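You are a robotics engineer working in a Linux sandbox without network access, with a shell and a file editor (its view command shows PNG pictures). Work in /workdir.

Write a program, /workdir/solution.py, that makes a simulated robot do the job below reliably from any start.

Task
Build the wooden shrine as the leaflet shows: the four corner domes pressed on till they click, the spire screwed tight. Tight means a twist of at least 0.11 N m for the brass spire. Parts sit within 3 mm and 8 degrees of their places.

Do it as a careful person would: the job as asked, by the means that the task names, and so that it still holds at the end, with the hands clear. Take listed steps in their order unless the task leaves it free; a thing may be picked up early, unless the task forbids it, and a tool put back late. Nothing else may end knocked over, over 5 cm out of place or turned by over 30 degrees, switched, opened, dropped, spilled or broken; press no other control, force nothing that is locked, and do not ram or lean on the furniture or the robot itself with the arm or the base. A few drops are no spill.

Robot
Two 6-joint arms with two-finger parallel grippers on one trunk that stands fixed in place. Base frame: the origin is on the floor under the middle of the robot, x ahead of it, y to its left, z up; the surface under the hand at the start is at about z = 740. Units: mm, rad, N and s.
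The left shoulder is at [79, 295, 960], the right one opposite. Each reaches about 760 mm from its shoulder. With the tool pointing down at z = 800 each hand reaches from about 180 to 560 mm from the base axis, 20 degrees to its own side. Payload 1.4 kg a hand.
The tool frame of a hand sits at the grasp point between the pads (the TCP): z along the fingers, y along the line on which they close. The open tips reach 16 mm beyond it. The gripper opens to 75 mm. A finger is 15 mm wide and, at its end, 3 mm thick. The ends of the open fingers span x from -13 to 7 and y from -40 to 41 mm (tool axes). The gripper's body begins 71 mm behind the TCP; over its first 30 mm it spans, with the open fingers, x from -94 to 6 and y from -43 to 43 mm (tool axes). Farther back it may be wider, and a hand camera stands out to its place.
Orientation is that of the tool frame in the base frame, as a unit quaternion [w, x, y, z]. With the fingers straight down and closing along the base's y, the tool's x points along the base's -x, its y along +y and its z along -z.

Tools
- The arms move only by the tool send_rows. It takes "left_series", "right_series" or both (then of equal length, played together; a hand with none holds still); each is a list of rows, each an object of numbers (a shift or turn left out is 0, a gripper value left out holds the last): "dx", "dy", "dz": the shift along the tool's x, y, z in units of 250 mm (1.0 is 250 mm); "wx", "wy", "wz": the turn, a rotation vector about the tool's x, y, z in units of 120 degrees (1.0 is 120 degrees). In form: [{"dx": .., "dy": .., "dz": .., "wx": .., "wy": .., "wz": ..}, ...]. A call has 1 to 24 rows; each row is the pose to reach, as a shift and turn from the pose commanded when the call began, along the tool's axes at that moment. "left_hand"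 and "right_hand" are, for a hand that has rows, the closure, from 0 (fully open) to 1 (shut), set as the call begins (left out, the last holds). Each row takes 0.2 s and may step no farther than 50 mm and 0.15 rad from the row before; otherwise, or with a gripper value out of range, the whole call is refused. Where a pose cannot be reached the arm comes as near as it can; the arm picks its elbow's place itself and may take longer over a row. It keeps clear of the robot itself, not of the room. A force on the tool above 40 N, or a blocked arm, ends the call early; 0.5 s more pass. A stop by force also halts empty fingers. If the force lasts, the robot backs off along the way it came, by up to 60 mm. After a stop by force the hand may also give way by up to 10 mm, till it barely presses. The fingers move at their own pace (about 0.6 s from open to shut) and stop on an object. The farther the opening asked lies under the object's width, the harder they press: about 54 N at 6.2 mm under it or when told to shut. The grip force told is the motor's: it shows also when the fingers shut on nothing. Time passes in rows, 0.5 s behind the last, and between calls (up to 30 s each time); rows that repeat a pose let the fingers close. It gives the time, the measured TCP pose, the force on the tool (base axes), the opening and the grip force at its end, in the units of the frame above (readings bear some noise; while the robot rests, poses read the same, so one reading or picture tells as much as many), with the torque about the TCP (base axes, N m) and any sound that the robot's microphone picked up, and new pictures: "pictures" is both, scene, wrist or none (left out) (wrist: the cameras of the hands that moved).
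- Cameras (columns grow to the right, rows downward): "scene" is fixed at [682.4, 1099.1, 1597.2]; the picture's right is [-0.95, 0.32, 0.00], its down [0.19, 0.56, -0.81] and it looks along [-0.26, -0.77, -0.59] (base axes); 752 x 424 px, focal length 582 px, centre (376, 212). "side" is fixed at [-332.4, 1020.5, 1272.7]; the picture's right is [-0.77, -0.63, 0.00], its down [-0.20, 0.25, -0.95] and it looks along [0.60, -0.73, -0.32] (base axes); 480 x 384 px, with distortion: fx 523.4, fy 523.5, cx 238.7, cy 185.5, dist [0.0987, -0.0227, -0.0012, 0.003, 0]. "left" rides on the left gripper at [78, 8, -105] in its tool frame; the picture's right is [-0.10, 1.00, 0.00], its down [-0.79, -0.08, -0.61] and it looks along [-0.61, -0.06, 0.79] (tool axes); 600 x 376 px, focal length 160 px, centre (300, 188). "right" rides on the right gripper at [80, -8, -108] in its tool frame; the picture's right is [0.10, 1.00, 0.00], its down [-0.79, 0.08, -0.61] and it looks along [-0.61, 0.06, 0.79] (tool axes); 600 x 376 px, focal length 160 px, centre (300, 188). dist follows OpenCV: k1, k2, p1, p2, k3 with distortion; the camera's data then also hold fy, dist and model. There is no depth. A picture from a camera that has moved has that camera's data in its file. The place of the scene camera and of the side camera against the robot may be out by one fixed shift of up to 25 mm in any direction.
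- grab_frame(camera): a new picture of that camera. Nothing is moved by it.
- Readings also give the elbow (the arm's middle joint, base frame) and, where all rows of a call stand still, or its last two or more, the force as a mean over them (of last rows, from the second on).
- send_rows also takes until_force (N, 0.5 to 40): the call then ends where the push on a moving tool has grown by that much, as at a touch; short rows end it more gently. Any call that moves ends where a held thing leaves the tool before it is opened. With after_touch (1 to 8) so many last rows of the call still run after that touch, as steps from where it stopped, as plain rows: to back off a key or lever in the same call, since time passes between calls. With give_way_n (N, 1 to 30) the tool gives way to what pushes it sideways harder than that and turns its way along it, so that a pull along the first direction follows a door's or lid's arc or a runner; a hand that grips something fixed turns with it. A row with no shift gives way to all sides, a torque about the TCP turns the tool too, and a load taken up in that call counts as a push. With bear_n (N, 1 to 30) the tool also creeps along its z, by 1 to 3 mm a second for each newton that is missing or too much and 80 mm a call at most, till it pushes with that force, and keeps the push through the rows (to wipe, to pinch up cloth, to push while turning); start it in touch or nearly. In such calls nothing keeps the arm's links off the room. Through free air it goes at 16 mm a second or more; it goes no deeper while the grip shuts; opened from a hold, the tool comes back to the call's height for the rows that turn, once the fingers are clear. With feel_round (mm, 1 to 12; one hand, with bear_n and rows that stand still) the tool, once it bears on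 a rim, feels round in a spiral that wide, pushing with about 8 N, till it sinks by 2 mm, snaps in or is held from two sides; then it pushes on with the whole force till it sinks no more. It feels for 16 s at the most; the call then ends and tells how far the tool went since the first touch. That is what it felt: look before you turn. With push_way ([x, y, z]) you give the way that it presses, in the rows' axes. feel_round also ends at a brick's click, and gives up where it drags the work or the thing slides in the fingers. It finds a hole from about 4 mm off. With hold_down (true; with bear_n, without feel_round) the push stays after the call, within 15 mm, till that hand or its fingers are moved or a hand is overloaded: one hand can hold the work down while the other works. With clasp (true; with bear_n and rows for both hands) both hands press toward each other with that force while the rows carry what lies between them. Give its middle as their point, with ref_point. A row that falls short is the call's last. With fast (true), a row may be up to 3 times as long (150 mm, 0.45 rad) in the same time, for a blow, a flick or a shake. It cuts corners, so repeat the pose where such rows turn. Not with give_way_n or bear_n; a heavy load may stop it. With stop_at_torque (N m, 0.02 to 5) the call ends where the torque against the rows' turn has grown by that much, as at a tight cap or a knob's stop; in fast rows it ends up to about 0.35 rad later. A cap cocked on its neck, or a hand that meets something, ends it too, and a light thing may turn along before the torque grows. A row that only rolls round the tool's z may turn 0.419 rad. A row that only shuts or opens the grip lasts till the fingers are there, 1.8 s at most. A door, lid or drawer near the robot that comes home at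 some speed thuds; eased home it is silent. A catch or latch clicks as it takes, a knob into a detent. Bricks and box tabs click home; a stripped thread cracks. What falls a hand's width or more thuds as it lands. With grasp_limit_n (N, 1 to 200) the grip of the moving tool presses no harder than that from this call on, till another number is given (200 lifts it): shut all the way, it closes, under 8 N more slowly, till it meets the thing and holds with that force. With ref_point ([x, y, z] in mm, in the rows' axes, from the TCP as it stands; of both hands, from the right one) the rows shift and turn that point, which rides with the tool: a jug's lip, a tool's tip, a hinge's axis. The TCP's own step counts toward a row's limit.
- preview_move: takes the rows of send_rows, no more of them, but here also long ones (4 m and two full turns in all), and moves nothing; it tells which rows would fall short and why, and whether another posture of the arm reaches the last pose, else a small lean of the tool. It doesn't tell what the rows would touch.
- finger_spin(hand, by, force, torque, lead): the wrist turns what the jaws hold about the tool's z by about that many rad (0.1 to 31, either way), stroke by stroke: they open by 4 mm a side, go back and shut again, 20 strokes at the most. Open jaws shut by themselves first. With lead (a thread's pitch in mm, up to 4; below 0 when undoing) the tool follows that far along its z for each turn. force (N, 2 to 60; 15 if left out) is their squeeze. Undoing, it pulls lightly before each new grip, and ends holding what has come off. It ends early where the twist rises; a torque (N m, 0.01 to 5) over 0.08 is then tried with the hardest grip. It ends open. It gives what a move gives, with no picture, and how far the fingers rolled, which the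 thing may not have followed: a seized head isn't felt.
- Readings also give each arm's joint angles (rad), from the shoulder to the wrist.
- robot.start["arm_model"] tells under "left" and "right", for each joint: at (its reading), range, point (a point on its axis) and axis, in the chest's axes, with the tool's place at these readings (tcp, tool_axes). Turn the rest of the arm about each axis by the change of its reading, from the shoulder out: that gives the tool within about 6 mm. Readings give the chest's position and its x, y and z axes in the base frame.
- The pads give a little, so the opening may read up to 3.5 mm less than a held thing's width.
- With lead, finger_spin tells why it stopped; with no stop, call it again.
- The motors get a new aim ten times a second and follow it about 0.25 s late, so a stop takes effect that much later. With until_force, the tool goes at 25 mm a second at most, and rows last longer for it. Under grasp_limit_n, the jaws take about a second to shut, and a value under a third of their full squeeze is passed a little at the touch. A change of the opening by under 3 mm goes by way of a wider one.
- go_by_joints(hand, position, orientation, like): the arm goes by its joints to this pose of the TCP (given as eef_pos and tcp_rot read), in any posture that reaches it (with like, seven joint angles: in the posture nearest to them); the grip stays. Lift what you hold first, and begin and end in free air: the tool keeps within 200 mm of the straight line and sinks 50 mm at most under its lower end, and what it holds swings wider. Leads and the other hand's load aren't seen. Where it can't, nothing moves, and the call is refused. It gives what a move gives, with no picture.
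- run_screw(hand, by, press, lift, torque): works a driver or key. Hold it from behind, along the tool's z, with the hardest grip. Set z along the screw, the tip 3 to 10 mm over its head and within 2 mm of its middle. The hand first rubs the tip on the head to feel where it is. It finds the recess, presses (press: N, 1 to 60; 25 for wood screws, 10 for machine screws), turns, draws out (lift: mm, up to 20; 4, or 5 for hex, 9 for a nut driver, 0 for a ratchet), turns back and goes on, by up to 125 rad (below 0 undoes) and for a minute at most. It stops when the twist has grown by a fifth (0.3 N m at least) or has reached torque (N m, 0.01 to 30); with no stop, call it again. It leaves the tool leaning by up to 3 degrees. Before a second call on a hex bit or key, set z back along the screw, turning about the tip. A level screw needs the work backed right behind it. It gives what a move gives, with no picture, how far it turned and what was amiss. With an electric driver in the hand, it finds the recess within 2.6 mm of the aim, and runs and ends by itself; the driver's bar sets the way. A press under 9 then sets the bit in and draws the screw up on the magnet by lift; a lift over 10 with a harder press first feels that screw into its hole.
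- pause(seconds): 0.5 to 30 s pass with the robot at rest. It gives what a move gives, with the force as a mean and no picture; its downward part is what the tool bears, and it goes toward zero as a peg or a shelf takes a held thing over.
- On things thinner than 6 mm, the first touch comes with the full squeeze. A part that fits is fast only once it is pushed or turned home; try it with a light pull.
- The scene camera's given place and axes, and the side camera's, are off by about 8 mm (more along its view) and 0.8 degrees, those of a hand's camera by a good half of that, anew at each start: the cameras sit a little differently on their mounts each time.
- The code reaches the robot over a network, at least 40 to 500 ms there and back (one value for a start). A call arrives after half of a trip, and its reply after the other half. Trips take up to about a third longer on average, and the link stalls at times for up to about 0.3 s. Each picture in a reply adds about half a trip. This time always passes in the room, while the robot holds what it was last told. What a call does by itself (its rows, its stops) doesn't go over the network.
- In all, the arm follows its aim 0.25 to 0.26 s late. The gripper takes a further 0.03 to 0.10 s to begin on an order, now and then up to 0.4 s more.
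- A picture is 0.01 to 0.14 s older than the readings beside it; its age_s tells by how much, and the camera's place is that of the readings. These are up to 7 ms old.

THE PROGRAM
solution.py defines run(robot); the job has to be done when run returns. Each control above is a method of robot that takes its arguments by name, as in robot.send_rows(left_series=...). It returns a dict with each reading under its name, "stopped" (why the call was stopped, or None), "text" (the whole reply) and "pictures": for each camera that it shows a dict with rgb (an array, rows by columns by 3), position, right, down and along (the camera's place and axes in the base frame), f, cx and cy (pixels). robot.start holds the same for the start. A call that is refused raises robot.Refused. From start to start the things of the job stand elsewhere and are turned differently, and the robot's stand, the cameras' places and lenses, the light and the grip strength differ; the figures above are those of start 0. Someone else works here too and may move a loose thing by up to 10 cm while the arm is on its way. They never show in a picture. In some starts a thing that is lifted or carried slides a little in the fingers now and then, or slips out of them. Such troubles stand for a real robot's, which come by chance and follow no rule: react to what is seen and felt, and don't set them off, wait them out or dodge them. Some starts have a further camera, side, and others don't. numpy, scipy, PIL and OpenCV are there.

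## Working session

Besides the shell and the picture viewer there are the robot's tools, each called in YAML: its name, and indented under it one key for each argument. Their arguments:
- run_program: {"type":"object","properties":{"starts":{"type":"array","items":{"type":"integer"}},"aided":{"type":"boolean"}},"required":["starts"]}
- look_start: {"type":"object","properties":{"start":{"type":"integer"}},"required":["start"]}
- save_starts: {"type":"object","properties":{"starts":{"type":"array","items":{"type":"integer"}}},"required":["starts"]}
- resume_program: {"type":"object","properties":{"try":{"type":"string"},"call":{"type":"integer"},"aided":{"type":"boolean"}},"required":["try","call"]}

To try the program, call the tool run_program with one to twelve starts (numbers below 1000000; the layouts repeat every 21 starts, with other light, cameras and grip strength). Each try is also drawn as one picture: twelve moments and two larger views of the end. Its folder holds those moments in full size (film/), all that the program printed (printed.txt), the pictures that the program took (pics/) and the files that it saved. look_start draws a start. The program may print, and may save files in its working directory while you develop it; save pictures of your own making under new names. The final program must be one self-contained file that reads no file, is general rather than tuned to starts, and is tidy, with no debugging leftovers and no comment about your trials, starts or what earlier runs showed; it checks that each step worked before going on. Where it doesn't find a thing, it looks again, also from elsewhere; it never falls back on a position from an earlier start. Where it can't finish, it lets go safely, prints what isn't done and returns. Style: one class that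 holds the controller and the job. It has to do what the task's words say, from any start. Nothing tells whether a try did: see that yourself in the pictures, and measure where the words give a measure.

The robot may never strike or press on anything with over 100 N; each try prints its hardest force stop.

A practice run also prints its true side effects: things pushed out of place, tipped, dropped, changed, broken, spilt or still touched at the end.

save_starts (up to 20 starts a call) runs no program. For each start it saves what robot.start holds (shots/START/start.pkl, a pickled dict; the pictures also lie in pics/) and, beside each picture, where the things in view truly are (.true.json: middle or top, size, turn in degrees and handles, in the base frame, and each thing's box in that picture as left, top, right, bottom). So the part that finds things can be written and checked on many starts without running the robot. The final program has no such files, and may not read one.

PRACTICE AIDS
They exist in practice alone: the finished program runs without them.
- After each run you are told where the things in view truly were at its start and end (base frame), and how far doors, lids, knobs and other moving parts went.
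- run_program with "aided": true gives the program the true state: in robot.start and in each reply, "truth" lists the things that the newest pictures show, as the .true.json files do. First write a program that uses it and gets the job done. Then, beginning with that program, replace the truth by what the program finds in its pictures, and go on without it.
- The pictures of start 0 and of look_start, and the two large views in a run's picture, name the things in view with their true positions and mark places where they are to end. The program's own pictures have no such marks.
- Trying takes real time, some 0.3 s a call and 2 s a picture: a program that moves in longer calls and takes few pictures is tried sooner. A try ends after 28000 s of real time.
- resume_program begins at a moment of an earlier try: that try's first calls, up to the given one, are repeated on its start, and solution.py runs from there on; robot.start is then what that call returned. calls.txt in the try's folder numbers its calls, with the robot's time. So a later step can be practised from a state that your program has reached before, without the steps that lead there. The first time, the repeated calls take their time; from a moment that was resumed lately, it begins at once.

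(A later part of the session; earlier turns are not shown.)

```bash
cd /workdir/dev; cat src/d_core.py
```

```text
# What the filter holds for an arm: each link's misplacement, the joints' sag and play, and the camera's mount.
LINK_ERRORS, SAG, BACKLASH, PLAY, MOUNT = slice(0, 36), slice(36, 42), slice(42, 48), slice(48, 54), slice(54, 60)
PLAY_SPREAD = np.array([0.12, 0.035, 0.035, 0.05, 0.05, 0.05]) * DEG
ARM_SPREAD = np.concatenate(
    [np.r_[10, 4, 4, DEG, DEG, DEG]]
    + [np.r_[1.2, 1.2, 1.2, (0.25 + axis * offset) * DEG] for axis, offset in zip(AXES[1:], (1, 1, 3, 3, 3))]
    + [np.array([0.01, 0.05, 0.05, 0.5, 0.8, 0.8]) * DEG, np.full(6, 0.08 * DEG), PLAY_SPREAD,
       np.r_[4, 4, 9, np.full(3, 0.45 * DEG)]])
ROW_KEYS, ROW_UNITS = ('dx', 'dy', 'dz', 'wx', 'wy', 'wz'), np.repeat([250, 120 * DEG], 3)
TRAIL = np.array([0.14, 0.3, 0.22, 0.18, 0.24, 0.2]) * DEG
STIFFNESS = np.array([80, 80, 80, 11, 11, 11]) * 1000.0
STRETCHED = -0.82
TUCKED = np.array([0, -0.15, -0.05, -0.15, 0, 0])
STANDOFF = pose(-50 * Z)
JAW_ROOM = 12
ROOF_WEIGHT = 1.5
LOOSE_GRIP = 5
THREAD, TIGHT_TWIST = 6 * np.pi, 0.24
LEG_COST = 5
PATIENCE = 3


class ShrineBuilder:
    """The controller and the job. A step that goes wrong raises RuntimeError and is taken up again."""

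    def __init__(self, robot):
        self.robot = robot
        self.things = []
        self.views = []
        self.clicks = 0
        self.random = np.random.default_rng(0)
        self.arms = [self.new_arm('left', 1, 0), self.new_arm('right', -1, len(ARM_SPREAD))]
        self.plinth, self.board, self.leaflet = (self.new_thing(sort) for sort in (PLINTH, BOARD, LEAFLET))
        self.parts = [self.new_thing(step[0]) for step in STEPS]
        self.roof = next(part for part in self.parts if part.kind is ROOF)
        self.steps = [record(kind=sort, base=self.roof if base is ROOF else self.plinth, goal=goal, depth=depth,
                             part=None, done=False, turned=0) for sort, base, goal, depth, _ in STEPS]
        self.covariance = np.diag(np.r_[ARM_SPREAD, ARM_SPREAD, np.ones(6 * len(self.things))] ** 2)
        self.unknown_height = 190
        self.read(robot.start)
        for arm in self.arms:
            arm.aim = arm.reading
            arm.mount = inverse(arm.reading) @ picture_pose(robot.start['pictures'][arm.name])

    @staticmethod
    def new_arm(name, side, index):
        return record(name=name, side=side, index=index, shoulder=pose((60, 300 * side, 960)), held=None, leg=None,
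                      errors=np.zeros(len(ARM_SPREAD)), settled=np.zeros(6), trim=np.zeros(6), ground=None, engaged=False)

    def new_thing(self, sort):
        thing = record(index=2 * len(ARM_SPREAD) + 6 * len(self.things), kind=sort, parent=None, local=None,
                       failures=0, last_seen=None)
        self.things.append(thing)
        return thing

    # Where things are.

    def chain(self, arm, angles):
        """The true pose of the tool at these joint readings, and how it hangs on the filter's state."""
        torques = gravity_torques(angles)
        leaning = np.tanh(torques / 0.05)
        angles = angles + arm.errors[SAG] * torques + arm.errors[BACKLASH] * leaning + arm.errors[PLAY]
        errors = arm.errors[LINK_ERRORS].reshape(6, 6)
        frame, links = arm.shoulder, []
        for link, joint in zip(pose(LINKS + errors[:, :3], errors[:, 3:]), pose(spin=AXES * angles[:, None])):
            links.append(adjoint(frame @ link))
            frame = frame @ link @ joint
        joints = np.transpose([link[:, 3:] @ axis for link, axis in zip(links, AXES)])
        slopes = np.zeros((6, len(self.covariance)))
        slopes[:, arm.index:arm.index + PLAY.stop] = np.hstack(links + [joints * torques, joints * leaning, joints])
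        return frame @ FLANGE, slopes

    def tool(self, arm):
        return self.chain(arm, arm.angles)[0]

    def camera(self, arm, angles):
        place, slopes = self.chain(arm, angles)
        place = place @ arm.mount @ pose(*arm.errors[MOUNT].reshape(2, 3))
        slopes[:, arm.index:][:, MOUNT] = adjoint(place)
        return place, slopes

    def locate(self, thing):
        if thing is None:
            return np.eye(4), np.zeros((6, len(self.covariance)))
        if thing in self.arms:
            return self.chain(thing, thing.angles)
        place, slopes = self.locate(thing.parent)
        place = place @ thing.local
        slopes[:, thing.index:thing.index + 6] = adjoint(place)
        return place, slopes

    def place(self, thing):
        return self.locate(thing)[0]

    def middle(self, thing):
        return moved(self.place(thing), thing.kind.shape.middle)

    def known(self):
        return [thing for thing in self.things if thing.local is not None]

    def assume(self, thing, parent, local, spread):
        """Starts the estimate of a thing afresh, as a pose on a hand, on another thing or in the room."""
        own = slice(thing.index, thing.index + 6)
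        thing.parent, thing.local = parent, local
        self.covariance[own] = self.covariance[:, own] = 0
        self.covariance[own, own] = spread

    def doubt(self, thing, spread):
        own = slice(thing.index, thing.index + 6)
        self.covariance[own, own] += spread

    def leeway(self, thing):
        """The ways in which a thing may have moved unseen: by sliding in the fingers, by a nudge, or in its socket."""
        if thing.parent in self.arms:
            rock = 3 if thing.kind.symmetry == ROUND else 0.7
            return spread_about(inverse(thing.local) @ pose(PAD), (4, 0.4, 4), (rock, 6, rock))
        if thing in (self.plinth, self.board, self.roof):
            return level_spread(thing.kind.shape, self.place(thing), (5, 5, 0.5), (0.4, 0.4, 2.5))
        return spread_about(np.eye(4), 3.5, 5) if thing.parent is None else spread_about(np.eye(4), (0.6, 0.6, 2), 1.2)

    def settle(self, arm, angles):
        """The joints' play is forgotten as the arm moves."""
        keep = np.exp(-norm(angles - arm.settled) / np.array([0.03, 0.15, 0.15, 0.15, 0.15, 0.15]))
        own = np.arange(arm.index + PLAY.start, arm.index + PLAY.stop)
        arm.settled = angles
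        arm.errors[PLAY] *= keep
        self.covariance[own] *= keep[:, None]
        self.covariance[:, own] *= keep
        self.covariance[own, own] += (1 - keep ** 2) * PLAY_SPREAD ** 2

    def refresh(self, view):
        """Brings a view's camera pose and bodies up to what is known now."""
        self.settle(view.arm, view.angles)
        view.camera = self.camera(view.arm, view.angles)[0]
        view.bodies = {thing.index: (thing.kind.shape, self.place(thing)) for thing in self.known()}
        view.bodies[view.arm.index] = (view.hand, self.chain(view.arm, view.angles)[0])
        return view

    def track(self, view, thing, guess=None, needed=0):
        """Fits a thing in a view and feeds the filter. Gives the fit's score, or None if too little of it shows."""
        self.refresh(view)
        body = thing.kind.shape
        place, slopes = self.locate(thing)
        slopes = adjoint(inverse(place)) @ (slopes - self.camera(view.arm, view.angles)[1])
        distance = norm(moved(place, body.middle) - view.camera[:3, 3])
        spread = slopes @ self.covariance @ slopes.T + spread_about(pose(body.middle), distance / 900, 0.12)
        start = place if guess is None else guess
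        found = fit([view], body, start, spread, thing.index)
        if found.size < 25:
            return None
        if found.score < 0.6 or found.surprise > 20:
            leeway = self.leeway(thing)
            other = fit([view], body, start, spread + leeway, thing.index)
            if other.size > 25 and other.score > max(other.needed, found.score + (0.12 if found.surprise < 30 else -0.02)):
                self.doubt(thing, leeway)
                found, spread = other, spread + leeway
        if found.score > max(needed, found.needed):
            change = twist(inverse(place) @ found.place)
            left = inverse(inverse(spread) + found.information) + np.diag(np.repeat([1, 1e-5], 3)) * (0.04 * norm(change)) ** 2
            gain = self.covariance @ slopes.T @ inverse(spread)
            self.covariance -= gain @ (spread - left) @ gain.T
            self.covariance = (self.covariance + self.covariance.T) / 2
            change = gain @ change
            for arm in self.arms:
                arm.errors += change[arm.index:arm.index + len(ARM_SPREAD)]
            for each in self.known():
                each.local = each.local @ pose(*change[each.index:each.index + 6].reshape(2, 3))
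        return found.score

    def follow(self, view, thing):
        """Takes up the new place of a big thing if the view clearly shows that it has been shoved aside."""
        body = thing.kind.shape
        guess = max((sweep([view], body, thing.local @ about(Z, yaw * DEG), 105, thing.index) for yaw in (0, -12, 12)),
                    key=lambda trial: trial[0])[1]
        found = fit([view], body, guess, level_spread(body, guess, (10, 10, 2.5), (1, 1, 6)), thing.index)
        if found.score < 0.68 or found.size < 300 or found.surprise > 30:
            return None
        self.register(thing, found.place)
        return self.track(view, thing)

    # Looking.

    def snap(self, arm):
        """Takes a picture with a hand's camera. A stretched arm is first given time to come to rest."""
        if arm.angles[2] < STRETCHED - 0.04:
            self.send(arm, [arm.aim] * 8)
        picture = self.robot.grab_frame(camera=arm.name)['pictures'][arm.name]
        self.note_reading(arm, picture_pose(picture) @ inverse(arm.mount))
        view = self.refresh(record(arm=arm, angles=arm.angles, rgb=np.asarray(picture['rgb']), focal=picture['f'],
                                   centre=np.array([picture['cx'], picture['cy']]) - 0.5,
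                                   hand=solid(RAIL + fingers(arm.opening - 2) + fingers(arm.opening + 4))))
        pixels = np.mgrid[4:view.rgb.shape[1]:12, 4:view.rgb.shape[0]:12].reshape(2, -1).T
        rays, eye = sight_lines(view, pixels), view.camera[:3, 3]
        spots = eye + rays * (eye[2] - TABLE) / np.maximum(-rays[:, 2:], 1e-3)
        bare = np.isinf(cast(view.bodies.values(), eye, rays)[0]) & self.on_table(spots)
        if bare.sum() > 60 or arm.ground is None:
            colours = cv2.blur(view.rgb, (5, 5))[pixels[bare, 1], pixels[bare, 0]] + 1.0
            arm.ground = np.median(colours / colours[:, 1:2], 0)
        view.maps, view.sharpness = colour_maps(view.rgb, arm.ground), sharpness(view.rgb)
        return view

    def look(self, arm, *things):
        """Takes a picture, updates the big things and the given ones, and gives the scores of the latter."""
        view = self.snap(arm)
        scores = {}
        for thing in (self.plinth, self.board, self.roof, *things):
            if thing.local is not None and thing.index not in scores:
                self.doubt(thing, self.leeway(thing) * (0.07 if thing in things else 0.02) ** 2)
                if thing in things or norm(self.middle(thing) - view.camera[:3, 3]) < 520:
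                    score = self.track(view, thing)
                    if thing in (self.plinth, self.roof) and thing.parent is None and (score or 1) < 0.35:
                        score = self.follow(view, thing) or score
                    scores[thing.index] = score
        self.views = self.views[-45:] + [self.refresh(view)]
        return [scores[thing.index] for thing in things]

    def on_table(self, spots, margin=0):
        if self.board.local is None:
            return (np.abs(spots[..., :2] - [500, -50]) < [250, 480]).all(-1)
        spots = moved(inverse(self.board.local), spots)[..., :2]
        return ((spots > TABLE_REACH[0] + margin) & (spots < TABLE_REACH[1] - margin)).all(-1)

    def beyond_board(self, spots):
        return (np.abs(moved(inverse(self.board.local), spots)[..., :2]) - BOARD_HALF).max(-1)

    # Moving.

    @staticmethod
    def note_reading(arm, reading):
        arm.reading = reading
        arm.angles = joint_angles(inverse(arm.shoulder) @ reading)

    def read(self, reply):
        for arm in self.arms:
            spin = Rotation.from_quat(np.roll(reply[arm.name + '_tcp_rot'], -1)).as_rotvec()
            self.note_reading(arm, pose(reply[arm.name + '_eef_pos'], spin))
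            arm.opening = reply[arm.name + '_opening']
            arm.torque = np.array(reply[arm.name + '_torque'])
        self.clicks += sum(line.count('snap') - line.count('pop') for line in reply['text'].splitlines()
                           if line.startswith('heard'))

    def order(self, control, **arguments):
        try:
            reply = control(**arguments)
        except self.robot.Refused as refusal:
            raise RuntimeError(f'a move was refused: {refusal}') from refusal
        self.read(reply)
        return reply

    def reset_aim(self, arm):
        """Makes the present pose the commanded one, from which the next rows count."""
        arm.aim, arm.trim = arm.reading, np.zeros(6)
        self.order(self.robot.go_by_joints, hand=arm.name, position=arm.aim[:3, 3].tolist(),
                   orientation=np.roll(Rotation.from_matrix(arm.aim[:3, :3]).as_quat(), 1).tolist())

    def send(self, arm, aims, opening=None, **options):
        """Sends the arm through poses given as it reads them. Strides too long for a row are split."""
        if opening is not None:
            options[arm.name + '_hand'] = float(np.clip(1 - opening / 75, 0, 1))
        aims = np.concatenate([between(a, b, 48, 0.145) for a, b in zip([arm.aim, *aims], aims)])
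        for start in range(0, len(aims), 24):
            chunk = aims[start:start + 24]
            rows = [dict(zip(ROW_KEYS, (twist(inverse(arm.aim) @ aim) / ROW_UNITS).tolist())) for aim in chunk]
            reply = self.order(self.robot.send_rows, **{arm.name + '_series': rows}, **options)
            arm.aim = arm.reading if reply['stopped'] else chunk[-1]
            if reply['stopped']:
                raise RuntimeError(reply['stopped'])
            if 'hand out of reach' in reply['text']:
                self.reset_aim(arm)
                raise RuntimeError('the arm falls short')

    def grip(self, arm, opening, force=200):
        self.send(arm, [arm.aim] * 2, opening, grasp_limit_n=force)

    def readings_for(self, arm, tool):
        """The pose that the arm reads when its tool truly is at the given one."""
        reading = arm.shoulder @ link_frames(self.angles_for(arm, tool))[-1]
        for _ in range(3):
            reading = reading @ inverse(self.chain(arm, joint_angles(inverse(arm.shoulder) @ reading))[0]) @ tool
        return reading

    def guide(self, arm, tools, point, force):
        """Leads the tool through true poses while a point on it bears down with a force.

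        Each joint's aim runs ahead by its friction, and by what the joint gives under the force.
        """
        angles = joint_angles(inverse(arm.shoulder) @ self.readings_for(arm, tools[-1]) @ inverse(tools[-1]) @ tools)
        frames = link_frames(angles[-1])
        push = Z * (force - ROOF_WEIGHT * (arm.held is self.roof))
        torques = [frame[:3, :3] @ axis @ np.cross(push, moved(frames[-1], point) - frame[:3, 3])
                   for frame, axis in zip(frames, AXES)]
        leads = [np.zeros(6)]
        for stride in np.diff(angles, axis=0, prepend=[arm.angles]):
            leads.append(np.clip(leads[-1] + 1.5 * stride, -TRAIL, TRAIL))
        self.send(arm, arm.shoulder @ link_frames(angles + leads[1:] + arm.trim + torques / STIFFNESS)[-1])
        return angles[-1] - arm.angles

    def glide(self, arm, tool, point=PAD, force=0, pace=12):
        """Goes straight to a pose by so many mm a row, and gives by how much the joints fall short."""
        return self.guide(arm, between(self.tool(arm), tool, pace, 0.08), point, force)

    def steer(self, arm, tool, point=PAD, within=1.5, tries=3):
        """Goes to a pose through free air, and trims the joints' aims till a point on the tool is where it should be."""
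        for _ in range(tries):
            miss = twist(pose(-point) @ inverse(self.tool(arm)) @ tool @ pose(point))
            if norm(tool[:3, :3] @ miss[:3] * [1, 1, 0.6]) < within and norm(miss[3:]) < 0.7 * within * DEG:
                break
            arm.trim = np.clip(arm.trim + 0.6 * self.glide(arm, tool, point), -2 * DEG, 2 * DEG)

    @staticmethod
    def rough_model(arm):
        """The shoulder's true pose and the offsets of the joints, which is all that planning needs."""
        errors = arm.errors[LINK_ERRORS].reshape(6, 6)
        return arm.shoulder @ pose(errors[0, :3], errors[0, 3:]), np.r_[0, (errors[1:, 3:] * AXES[1:]).sum(1)]

    def angles_for(self, arm, tools):
        shoulder, offsets = self.rough_model(arm)
        return joint_angles(inverse(shoulder) @ tools) - offsets

    def arm_blocks(self, arm, angles, opening):
        """The blocks that the arm and its load fill, for each of some postures."""
        shoulder, offsets = self.rough_model(arm)
        frames = [shoulder @ frame for frame in link_frames(angles + offsets)]
        jaws = corners(fingers(0))
        apart = np.multiply.outer(np.broadcast_to(opening, len(angles)), Y / 2)
        blocks = [moved(frames[2], FOREARM), moved(frames[3], WRIST), moved(frames[6], corners(PALM)),
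                  moved(frames[6] @ pose(apart), jaws[:2]), moved(frames[6] @ pose(-apart), jaws[2:])]
        if arm.held:
            blocks.append(moved(frames[6] @ arm.held.local, arm.held.kind.blocks))
        return np.concatenate(blocks, 1)

    def obstacles(self, *skipped):
        blocks = [BENCH] + [moved(self.place(thing), thing.kind.blocks) for thing in self.known()
                            if thing not in skipped and thing.parent not in self.arms]
        blocks.append(UNSEEN_ROOM if self.leaflet.local is None else moved(self.board.local, ROOM))
        if self.unknown_height:
            blocks.append(corners(box(GROUND, 0, TABLE + self.unknown_height, 400, 900, 600)))
        return np.concatenate(blocks)

    def route(self, arm, goal, opening):
        """Postures that lead to the goal with room to spare, by way of raised or drawn-in ones if need be."""
        other = self.arms[arm is self.arms[0]]
        blocks = np.concatenate([self.obstacles(), self.arm_blocks(other, other.angles[None], other.opening)[0]])
        ends = np.array([arm.angles, goal])
        bodies = self.arm_blocks(arm, ends, opening)
        room = clearance(bodies, blocks, 40)
        checked = {}

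        def free(a, b):
            key = a.tobytes() + b.tobytes()
            if key not in checked:
                path = self.arm_blocks(arm, np.linspace(a, b, int(np.abs(b - a).max() / 0.03) + 2), opening)
                away = [norm(path - body).max((1, 2)) for body in bodies]
                need = np.min([gap - 0.3 * abs(gap) - 1 + 0.12 * way for gap, way in zip(room, away)], 0)
                checked[key] = (clearance(path, blocks, 25) >= np.minimum(need, 22)).all()
            return checked[key]

        def stops(angles, extra):
            tucked = np.r_[angles[0], TUCKED[1:5], angles[5]]
            raised = joint_angles(pose(np.outer([30, 70, 120, 180], Z)) @ link_frames(angles)[-1])
            options = [angles, *raised[joint_room(raised) > 0.05]]
            options += [start + (tucked - start) * share for start in options[::2] for share in (0.2, 0.5, 1, 1.3)]
            options += [angles - lift * np.eye(6)[1] for lift in (0.15, 0.35)]
            return options + list(angles + self.random.normal([0, -0.2, 0, 0, 0, 0], 0.15, (extra, 6)))

        for extra in (0, 40):
            paths = [np.array([ends[0], a, b, ends[1]]) for a, b in product(*[stops(end, extra) for end in ends])]
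            for path in sorted(paths, key=lambda path: norm(np.diff(path, axis=0) * [2, 2, 2, 1, 1, 1]).sum()):
                if joint_room(path[1:]).min() > -0.01 and free(*path[:2]) and free(*path[2:]) and free(*path[1:3]):
                    return path
        raise RuntimeError('no free way for the arm')

    def swing(self, arm, goal, opening=None):
        path = self.route(arm, goal, max(arm.opening, opening or 0))
        if norm(arm.aim[:3, 3] - arm.reading[:3, 3]) < 25:
            path[0] = joint_angles(inverse(arm.shoulder) @ arm.aim)
        fine = np.concatenate([np.linspace(a, b, 200) for a, b in zip(path, path[1:])])
        tools = link_frames(fine)[-1]
        ways = inverse(tools[:-1]) @ tools[1:]
        rows = np.maximum(norm(ways[:, :3, 3]) / 45, Rotation.from_matrix(ways[:, :3, :3]).magnitude() / 0.135)
        rows /= np.minimum(0.3 + 0.6 * np.minimum(np.cumsum(rows), rows.sum() - np.cumsum(rows)), 1)
        clock = np.r_[0, np.cumsum(rows)]
        ticks = np.linspace(0, clock[-1], int(clock[-1]) + 2)[1:]
        angles = np.transpose([np.interp(ticks, clock, joint) for joint in fine.T])
        arm.trim = np.zeros(6)
        self.send(arm, arm.shoulder @ link_frames(angles)[-1], opening)

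    def park(self, arm):
        rest = TUCKED + [0.3 * arm.side, 0, 0, 0, 0, 0]
        if norm(arm.angles - rest) > 0.1:
            self.swing(arm, rest)

    def within_reach(self, arm, tool):
        """The pose itself, or else the same with the least lean about the pads that the arm can reach."""
        pad = moved(tool, PAD)
        axis = unit(np.cross(pad - arm.shoulder[:3, 3], Z))
        tools = pose(pad, np.outer(np.arange(20) * DEG, axis)) @ pose(-pad) @ tool
        return tools[np.minimum(joint_room(self.angles_for(arm, tools)), 0.05).argmax()]

    def travel(self, arm, tool, opening=None):
        self.park(self.arms[arm is self.arms[0]])
        self.swing(arm, joint_angles(inverse(arm.shoulder) @ self.readings_for(arm, self.within_reach(arm, tool))), opening)

    def face(self, point, distance, way, thing=None, only=None, roll=None):
        """Brings a free hand's camera to where it sees a point, as nearly from the given way as it can."""
        sight = np.array([-0.17, 0, 0.985])
        yaws, leans, reaches = np.array(list(product(range(-180, 180, 15), range(-10, 80, 10), (1, 1.2, 1.5, 2, 2.5)))).T
        turns = pose(point, np.outer(yaws * DEG, Z)) @ about(Y, -leans * DEG) @ DOWN
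        bodies = [(each.kind.shape, self.place(each)) for each in self.known() if each is not thing]
        back = -turns[:, :3, :3] @ sight
        hidden = sum(np.isfinite(cast(bodies, point + shift, back)[0]) for shift in 10 * np.array([X, Y, -X, -Y]))
        options = []
        for arm in [only] if only else [arm for arm in self.arms if not arm.held]:
            tools = turns @ pose(-arm.mount[:3, 3] - np.outer(reaches * distance, sight))
            angles = self.angles_for(arm, tools)
            costs = 3 * norm(back - unit(np.asarray(way))) + 3 * reaches + 0.7 * hidden + 0.25 * norm(angles - arm.angles)
            costs += 0 if roll is None else 2 * np.abs(angles[:, 5] - roll)
            best = np.argsort(costs)
            best = best[(joint_room(angles[best]) > 0.1) & (angles[best, 2] > STRETCHED)][:400]
            if len(best):
                clear = clearance(self.arm_blocks(arm, angles[best], 75), self.obstacles(), 30) > 20
                options += [(costs[i], arm, tools[i]) for i in best[clear][:9:4]]
        for _, arm, tool in sorted(options, key=lambda option: option[0]):
            with suppress(RuntimeError):
                self.travel(arm, tool, 75)
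                return arm
        return None

    def inspect(self, point, distance, way, *things):
        """Looks at a point from another place, if there is one to look from."""
        arm = self.face(point, distance, way, *things[:1])
        return self.look(arm, *things) if arm else [None] * len(things)
```

```bash
cd /workdir/dev; cat src/e_find.py src/f_plan.py
```

```text
    # Finding things.

    def floor(self, point):
        return TABLE + BOARD_HEIGHT * (self.board.local is None or self.beyond_board(point) < 0)

    def resting(self, sort, place):
        """The flat way of lying or standing that is nearest to a pose."""
        rest = max((rest @ about(Z, step * 15 * DEG) for rest in sort.rests
                    for step in range(0, ROUND, 1 if sort.symmetry == ROUND else 6 if sort.symmetry == 4 else 12)),
                   key=lambda rest: rest[2, :3] @ place[2, :3])
        middle = moved(place, sort.shape.middle)
        level = pose(middle, np.cross(place[:3, :3] @ rest[2, :3], Z)) @ pose(-middle) @ place
        return pose(Z * (self.floor(middle) - moved(level, sort.blocks)[..., 2].min())) @ level

    def on_edge(self, sort, place):
        beyond = self.beyond_board(moved(place, sort.shape.points))
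        return beyond.min() < 3 and beyond.max() > -3

    def identify(self, views, sort, point, reach, spreads, skip=None):
        """Tries all ways in which a part can rest near a point, and gives the best fit. Odd ways count for less."""
        guesses = []
        for rest in sort.rests:
            period = 360 // sort.symmetry if abs(rest[2, 2]) > 0.9 else 360
            yaws = range(-18, 19, 6) if sort in (STOCKED_RACKS, LEAFLET) else range(0, period, 15)
            trials = [sweep(views[:3], sort.shape, pose(point, Z * yaw * DEG) @ rest, reach, skip) for yaw in yaws]
            if sort.symmetry == ROUND:
                trials = [trial for i, trial in enumerate(trials) if trials[i - 1][0] <= trial[0] >= (trials * 2)[i + 1][0]]
            guesses += sorted(trials, key=lambda trial: -trial[0])[:6 if sort in (PLINTH, ROOF) else 2]
        best = record(score=0, size=0)
        for _, place in sorted(guesses, key=lambda guess: -guess[0])[:6]:
            for number, (shift, spin) in enumerate(spreads):
                found = fit(views, sort.shape, place, level_spread(sort.shape, place, shift, spin), skip)
                found.score -= 0.06 * number + 0.2 * (sort in TIERS and place[2, 2] < 0)
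                found.score, found.views = found.score * found.size / (found.size + 15), views
                best = max(best, found, key=lambda each: each.score)
        if best.score and len(views) > 1:
            spread = level_spread(sort.shape, best.place, 1.5, 0.4)
            singles = [fit([view], sort.shape, best.place, spread, skip) for view in views]
            best.score = (best.score + 2 * sum(one.score * one.size for one in singles) / (best.size + 15)) / 3
        return best

    def views_of(self, point, views, skip=None):
        """The views that show a point clearly, the nearest first."""
        good = []
        for view in views:
            offset = point - self.refresh(view).camera[:3, 3]
            pixel = project(view, offset @ view.camera[:3, :3])
            if (np.abs(pixel - view.centre) < view.centre - 12).all():
                bodies = [pair for index, pair in view.bodies.items() if index != skip]
                if cast(bodies, view.camera[:3, 3], unit(offset)[None])[0][0] > norm(offset) - 10:
                    good.append((norm(offset), view))
        return [view for _, view in sorted(good, key=lambda pair: pair[0])]

    def table_area(self):
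        spots = moved(self.board.local, [(x, y, 0) for x, y in product(*TABLE_REACH.T)])[:, :2]
        return np.array([spots.min(0), spots.max(0)])

    def register(self, thing, place, views=()):
        """Takes a thing into the filter where it was found. Away from the board's edge, it will lie flat."""
        flat = self.resting(thing.kind, place)
        loose = thing is not self.board and (self.on_edge(thing.kind, place) or place[2, :3] @ flat[2, :3] < 0.98)
        place, shift, tilt = (place, 1.5, 1.5) if loose else (place if thing is self.board else flat, 0.3, 0.15)
        self.assume(thing, None, place, level_spread(thing.kind.shape, place, (4, 4, shift), (tilt, tilt, 3)))
        for view in views:
            self.track(view, thing)

    def sight_plinth(self, arm):
        """Searches till one picture shows the plinth whole and beyond doubt."""
        area = np.array([[200, -650], [800, 550]])
        points = [np.array([x, y, TABLE + 40]) for x, y in product((450, 330), (-60, 120, -240))] * 2
        lead = None if self.plinth.local is None else self.middle(self.plinth)
        for number, point in enumerate(points):
            point, lead = point if lead is None else lead, None
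            way = (-0.4, 0.25 * arm.side, 1) + self.random.normal(0, 0.2 * bool(number), 3)
            self.face(point, 330, way, self.plinth, arm, 0.4 * (-1) ** number)
            view = self.snap(arm)
            spots = stains([view], [DARK], TABLE + 40, 150, area, self.plinth.index)[:3]
            for spot, nearer in product(sorted(spots, key=lambda spot: norm(spot - point)), (0, 0.08, -0.08)):
                foot = spot - 31 * Z + nearer * (view.camera[:3, 3] - spot)
                found = self.identify([view], PLINTH, foot, 45, [((8, 8, 12), (3, 3, 6))], self.plinth.index)
                if found.score > 0.78 - 0.01 * number and found.size > 450:
                    return view, found.place
                lead = spot if found.score > 0.6 else lead
        raise RuntimeError('the plinth was not found')

    def calibrate(self, arm):
        """Shows the plinth to an arm's camera in several postures."""
        view, place = self.sight_plinth(arm)
        if self.plinth.local is None:
            level = self.resting(PLINTH, place)
            self.assume(self.plinth, None, level, level_spread(PLINTH.shape, level, (60, 60, 3), (1.5, 1.5, 10)))
        self.track(view, self.plinth, place)
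        for x, y, roll in ((-0.7, 0.3, 0), (-0.4, 0.6, 0.9), (-0.1, 0.1, 1.4), (-0.5, -0.2, -0.7), (-0.2, 0.3, -1.4)):
            self.face(self.middle(self.plinth), 300, (x, y * arm.side, 1), self.plinth, arm, roll * arm.side)
            view = self.snap(arm)
            guess = sweep([view], PLINTH.shape, self.plinth.local, 30, self.plinth.index)[1]
            self.track(view, self.plinth, guess, 0.75)
            self.views.append(view)

    def find_big(self, thing, sort, points, reach, spreads, enough):
        best = record(score=enough, place=None)
        for point in points:
            views = self.views_of(point + 25 * Z, self.views, thing.index)[:4]
            best = max(best, self.identify(views, sort, point, reach, spreads, thing.index), key=lambda each: each.score)
            if best.score > enough + 0.15:
                break
        if best.place is None:
            for point in points[:2]:
                self.inspect(point + 25 * Z, 300, (-0.6, 0, 1) + self.random.normal(0, 0.3, 3))
            raise RuntimeError(f'the {sort.name} was not found')
        return best

    def find_board(self):
        beside = np.array([490, self.middle(self.plinth)[1] - 260, TABLE])
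        for x, way in ((-80, (-0.3, 0.4, 1)), (0, (-0.8, 0, 1)), (60, (-0.5, -0.3, 1))):
            self.inspect(beside + x * X, 330, way)
        points = beside + np.outer([0, 110, -110], Y)
        found = self.find_big(self.board, STOCKED_RACKS, points, 80, [((6, 6, 5), (1.5, 1.5, 3))], 0.35)
        middle = moved(found.place, BOARD.shape.middle)
        place = pose((*middle[:2], TABLE), twist(found.place)[3:] * Z) @ BOARD.rests[0]
        for part, step in zip(self.parts, STEPS):
            if step[4]:
                self.assume(part, self.board, pose(step[4]), spread_about(np.eye(4), 0.5, 1.5))
        self.register(self.board, place, found.views)

    def find_slab(self, thing, materials, height):
        spots = stains([self.refresh(view) for view in self.views], materials, TABLE + height, 140, self.table_area(),
                       thing.index)[:3]
        points = [np.r_[spot[:2], self.floor(spot)] for spot in spots]
        found = self.find_big(thing, thing.kind, points, 40, [((6, 6, 0.5), (0.3, 0.3, 6)), ((6, 6, 4), (3, 3, 6))], 0.4)
        self.register(thing, found.place, found.views)

    def find_leaflet(self):
        points = moved(self.board.local, [(290, -40, 0), (290, 60, 0), (290, -140, 0)])
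        found = self.find_big(self.leaflet, LEAFLET, points, 70, [((8, 8, 1), (0.5, 1, 3))], 0.25)
        self.assume(self.leaflet, None, found.place, np.eye(6))

    def scan_table(self):
        for number, y in enumerate(range(-440, 441, 220)):
            for x in (-110, 150)[::(-1) ** number]:
                point = moved(self.board.local, (x, y, 0)) + self.random.normal(0, (15, 15, 0))
                self.inspect(point, 280, (-0.15 if x < 0 else -0.3, -0.2 * (-1) ** number, 1))

    def close_views(self, spot):
        """Near pictures of a spot from two sides. Those that are lacking are taken."""
        near = [view for view in self.views_of(spot, self.views) if norm(view.camera[:3, 3] - spot) < 215]
        inward = unit((self.arms[int(spot[1] < 0)].shoulder[:3, 3] - spot) * (1, 1, 0))
        for side in (1, -1):
            way = unit(Z + 0.6 * inward + 0.7 * side * np.cross(Z, inward))
            if not any(unit(view.camera[:3, 3] - spot) @ way > 0.9 for view in near):
                self.inspect(spot, 160, way)
        return self.views_of(spot, self.views)[:4]

    def find_small(self, materials, size):
        """Looks closely at unexplained patches of these materials till the missing parts are matched to them."""
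        missing = [part for part in self.parts if part.local is None and part.kind.material in materials]
        if not missing:
            return
        spreads = [((4, 4, 1), (0.5, 0.5, 8)), ((4, 4, 5), (9, 9, 8))]
        views = [self.refresh(view) for view in self.views]
        sightings = []
        for spot in stains(views, materials, TABLE + 20, size, self.table_area())[:2 * len(missing) + 2]:
            sure = [where for found, where, _ in sightings if found.score > 0.66]
            if len({tuple(where) for where in sure}) >= len(missing):
                break
            views, point = self.close_views(spot), np.r_[spot[:2], self.floor(spot)]
            for sort in {part.kind.name: part.kind for part in missing}.values():
                sightings.append((self.identify(views, sort, point, size / 2, spreads), spot, sort))
        for found, _, sort in sorted(sightings, key=lambda sighting: -sighting[0].score):
            part = next((part for part in missing if part.kind is sort and part.local is None), None)
            if part and found.score > 0.5:
                middle = moved(found.place, sort.shape.middle)
                if all(norm(self.middle(other) - middle) > 16 for other in self.known()):
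                    self.register(part, found.place, found.views)

    def find_parts(self):
        if self.roof.local is None:
            self.find_slab(self.roof, [LIGHT, DARK], 21)
        self.unknown_height = 45
        for materials, size in (([DARK, RED], 45), ([LIGHT], 60), ([BRASS], 25)):
            self.find_small(materials, size)

    def revisit(self, part):
        """Looks from two sides at the place where a part was lost, in case it is still there."""
        parent, local = part.last_seen
        body, place = part.kind.shape, self.place(parent) @ local
        self.unknown_height = max(self.unknown_height, moved(place, body.points)[:, 2].max() - TABLE)
        for side in (0.7, -0.7):
            self.inspect(moved(place, body.middle), 240, (-0.6, side, 1))
        if np.mean([fit([view], body, self.place(parent) @ local, spread_about(np.eye(4), 1.2, 1.5)).score
                    for view in self.views[-2:]]) > 0.55:
            self.assume(part, parent, local, spread_about(np.eye(4), 1, 1.5))

    def search(self, wanted):
        """Looks for missing parts, first where they were last seen and then all over the table."""
        try:
            lost = [part for part in wanted if part.last_seen is not None]
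            for everywhere in [False] * bool(lost) + [True] * 2:
                if all(part.local is not None for part in wanted):
                    break
                self.unknown_height, self.views = 100, []
                if everywhere:
                    self.scan_table()
                for part in [] if everywhere else lost:
                    self.revisit(part)
                self.find_parts()
        finally:
            self.unknown_height = 0
            for part in wanted:
                part.last_seen = None

    # Planning.

    def reach_costs(self, sort, places, rises):
        """How awkward each hold is for each arm with the part at each place; infinite where it is out of reach."""
        tools = places[:, None] @ sort.holds
        leans = np.arctan2(-tools[..., 2, 0], -tools[..., 2, 2])
        place, hold = np.nonzero((tools[..., 2, 2] < 0.1) & (moved(tools, (102, 0, -98))[..., 2] > TABLE))
        tools, costs = tools[place, hold], np.full((len(places), 2, len(sort.holds)), np.inf)
        stations = tools, pose(np.outer(np.broadcast_to(rises, len(places)), Z))[place] @ tools
        for number, arm in enumerate(self.arms if len(tools) else ()):
            room = np.min([joint_room(self.angles_for(arm, station)) for station in stations], 0)
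            cost = sort.costs[hold] + 0.8 * (leans[place, hold] - 15 * DEG) ** 2 + (0.25 / room) ** 2
            costs[place, number, hold] = np.where(room > 0.06, cost, np.inf)
        return costs

    def add_crowding(self, costs, part, place, rise, *absent):
        """Adds to the costs at one place how near each hold brings the arm to other things."""
        blocks = self.obstacles(part, *absent)
        for row, arm in zip(costs, self.arms):
            hold = np.nonzero(np.isfinite(row))[0]
            for lift, back in ((1.5, 0), (7, 0), (4, 25), (4, 50), (rise, 0)):
                if len(hold):
                    tools = pose(Z * lift) @ place @ part.kind.holds[hold] @ pose(-Z * back)
                    body = self.arm_blocks(arm, self.angles_for(arm, tools), part.kind.widths[hold] + JAW_ROOM)
                    gap = np.minimum(gaps(body[:, :6], blocks, 25) / 2, clearance(body[:, :10], blocks, 12.5))
                    row[hold] += np.where(gap > 0.8, (3 / gap) ** 2, np.inf)
                    hold = hold[gap > 0.8]

    def hold_costs(self, part, place, rise, *absent):
        costs = self.reach_costs(part.kind, place[None], rise)[0]
        self.add_crowding(costs, part, place, rise, *absent)
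        return costs

    def free_places(self, part, shunned):
        """Random poses in which the part could be set down flat, well clear of other things and of a shunned spot."""
        sort = part.kind
        spots = self.random.uniform([235, -1, 0], [520, 1, 0], (6000, 3))
        spots[:, 1] = spots[:, 1] * 120 + spots[:, 1] ** 3 * 360
        spots[:, 2] = self.floor(spots)
        rests = np.array(sort.rests)[self.random.integers(-2, len(sort.rests), len(spots)).clip(int(sort is PILLAR))]
        places = pose(spots, np.outer(self.random.uniform(-np.pi, np.pi, len(spots)), Z)) @ rests
        body = moved(places, sort.blocks)
        beyond = self.beyond_board(body)
        good = ((beyond.max((1, 2)) < -6) | (beyond.min((1, 2)) > 8)) & self.on_table(body, 12).all((1, 2))
        if shunned is not None:
            good &= norm(body - shunned).min((1, 2)) > 180
        blocks = self.obstacles(part)
        blocks = blocks[blocks[..., 2].max(1) > TABLE + BOARD_HEIGHT + 4]
        return places[good][gaps(body[good], blocks, 16) > 15][:200]

    def plan(self, part, step, shunned=None):
        """The first leg of the best way to a step's place. With a spot to shun, it ends on the table away from that."""
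        sort, base = part.kind, self.place(step.base)
        places = np.array([self.place(part), base @ step.goal])
        if sort not in (*PLATES, PLINTH):
            places = np.concatenate([places, self.free_places(part, shunned)])
        rises = np.r_[20, step.depth + 6, np.full(len(places) - 2, 20)]
        for count in (2, len(places)):
            costs, checked = self.reach_costs(sort, places[:count], rises[:count]), set()
            costs += self.random.uniform(0, part.failures, costs.shape[1:])
            costs[1] += 3 * ramp((places[1] @ sort.holds)[:, 2, 2], -0.6, 0)
            costs[2:] += 1.5 * (places[2:count, 2:3, 2:3] < 0.9)
            best = by_family(sort, costs).reshape(count, -1)
            legs = np.array([(row + best).min(1) + LEG_COST for row in best])
            while True:
                if shunned is not None:
                    legs[0, 1] = legs[1, 0] = np.inf
                totals, before = dijkstra(legs, indices=1, return_predecessors=True)
                way = [0]
                while before[way[-1]] >= 0:
                    way.append(before[way[-1]])
                if checked >= set(way):
                    break
                for stop in set(way) - checked:
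                    self.add_crowding(costs[stop], part, places[stop], rises[stop])
                    best[stop] = by_family(sort, costs[stop]).ravel()
                    legs[stop] = legs[:, stop] = (best[stop] + best).min(1) + LEG_COST
                    checked.add(stop)
            if totals[0] < (2 * LEG_COST + 3 if count < len(places) else np.inf):
                number, family = divmod((best[0] + best[way[1]]).argmin(), best.shape[1] // 2)
                take, give = (np.where(sort.families == family, costs[stop, number], np.inf).argmin() for stop in way[:2])
                goal = places[way[1]] @ sort.holds[give] @ inverse(sort.holds[take])
                return record(arm=self.arms[number], hold=sort.holds[take], width=sort.widths[take], cost=totals[0],
                              step=step if way[1] == 1 else None, goal=inverse(base) @ goal if way[1] == 1 else goal)
        return None

    def rake_ends(self, part):
        """Where the part slides to when a point of its top is pulled along: that point's start, its way, and the pose."""
        sort, start = part.kind, self.place(part)
        blocks, lifted = self.obstacles(part), pose(Z * (13 if self.on_edge(sort, start) else 5))
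        room = min(gaps(moved(lifted @ start, sort.blocks)[None], blocks, 4)[0] - 0.5, 3)
        ends = []
        for pinch in np.unique(moved(start @ sort.holds, PAD).round(), axis=0):
            tip = pinch + Z * (50 - cast([(sort.shape, start)], pinch + 50 * Z, -Z[None])[0][0])
            strides, places = moved(about(Z, np.arange(ROUND) * 15 * DEG), 10 * X), np.array([start] * ROUND)
            for count in range(15):
                tips = tip + count * strides
                levers = (tips - moved(places, sort.shape.middle)) * [1, 1, 0]
                spins = np.cross(levers, strides) / (norm(levers)[:, None] ** 2 + 0.3 * sort.shape.radius ** 2)
                places = pose(tips + strides, spins) @ pose(-tips) @ places
                body = moved(lifted @ places, sort.blocks)
                free = (gaps(body, blocks, 4) > room) & self.on_table(body, 12).all((1, 2))
                if not free.any():
                    break
                strides, places = strides[free], places[free]
                ends += [(tip, (count + 1) * stride, place) for stride, place in zip(strides, places)]
        return ends

    def rake_posture(self, part, tip, way, place):
        """The arm, and the pose of its shut hand, that can best lead a fingertip along a way."""
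        yaws, leans, rolls = np.array(list(product(range(-180, 180, 10), range(0, 80, 5), range(-90, 91, 30)))).T * DEG
        turns = about(Z, yaws) @ about(Y, -leans) @ DOWN @ about(Z, rolls)
        points = FINGERTIPS[moved(turns, FINGERTIPS)[..., 2].argmin(1)]
        stations = pose(tip + [0 * Z, way, 25 * Z])[:, None] @ turns @ pose(-points)
        blocks, options = self.obstacles(part), []
        for arm in self.arms:
            angles = self.angles_for(arm, stations)
            room = joint_room(angles).min(0)
            for i in np.argsort(-room)[:min((room > 0.04).sum(), 300)]:
                if clearance(self.arm_blocks(arm, angles[:, i], 0), blocks, 10).min() > 8:
                    options.append(record(arm=arm, tool=stations[0, i], point=points[i], way=way, place=place,
                                          cost=(0.25 / room[i]) ** 2 + leans[i] ** 2))
        return min(options, key=lambda option: option.cost, default=None)

    def plan_rake(self, part):
        """How to pull a flat part that no hold reaches to where one does."""
        ends = self.rake_ends(part)
        if ends:
            costs = self.reach_costs(part.kind, np.array([place for _, _, place in ends]), 20)
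            costs += np.array([norm(way) / 100 for _, way, _ in ends])[:, None, None]
            best = np.argsort(costs.min((1, 2)))[:150]
            for i in best:
                self.add_crowding(costs[i], part, ends[i][2], 20)
            for i in sorted(best, key=lambda i: costs[i].min())[:8]:
                stroke = np.isfinite(costs[i].min()) and self.rake_posture(part, *ends[i])
                if stroke:
                    return stroke
        return None
```

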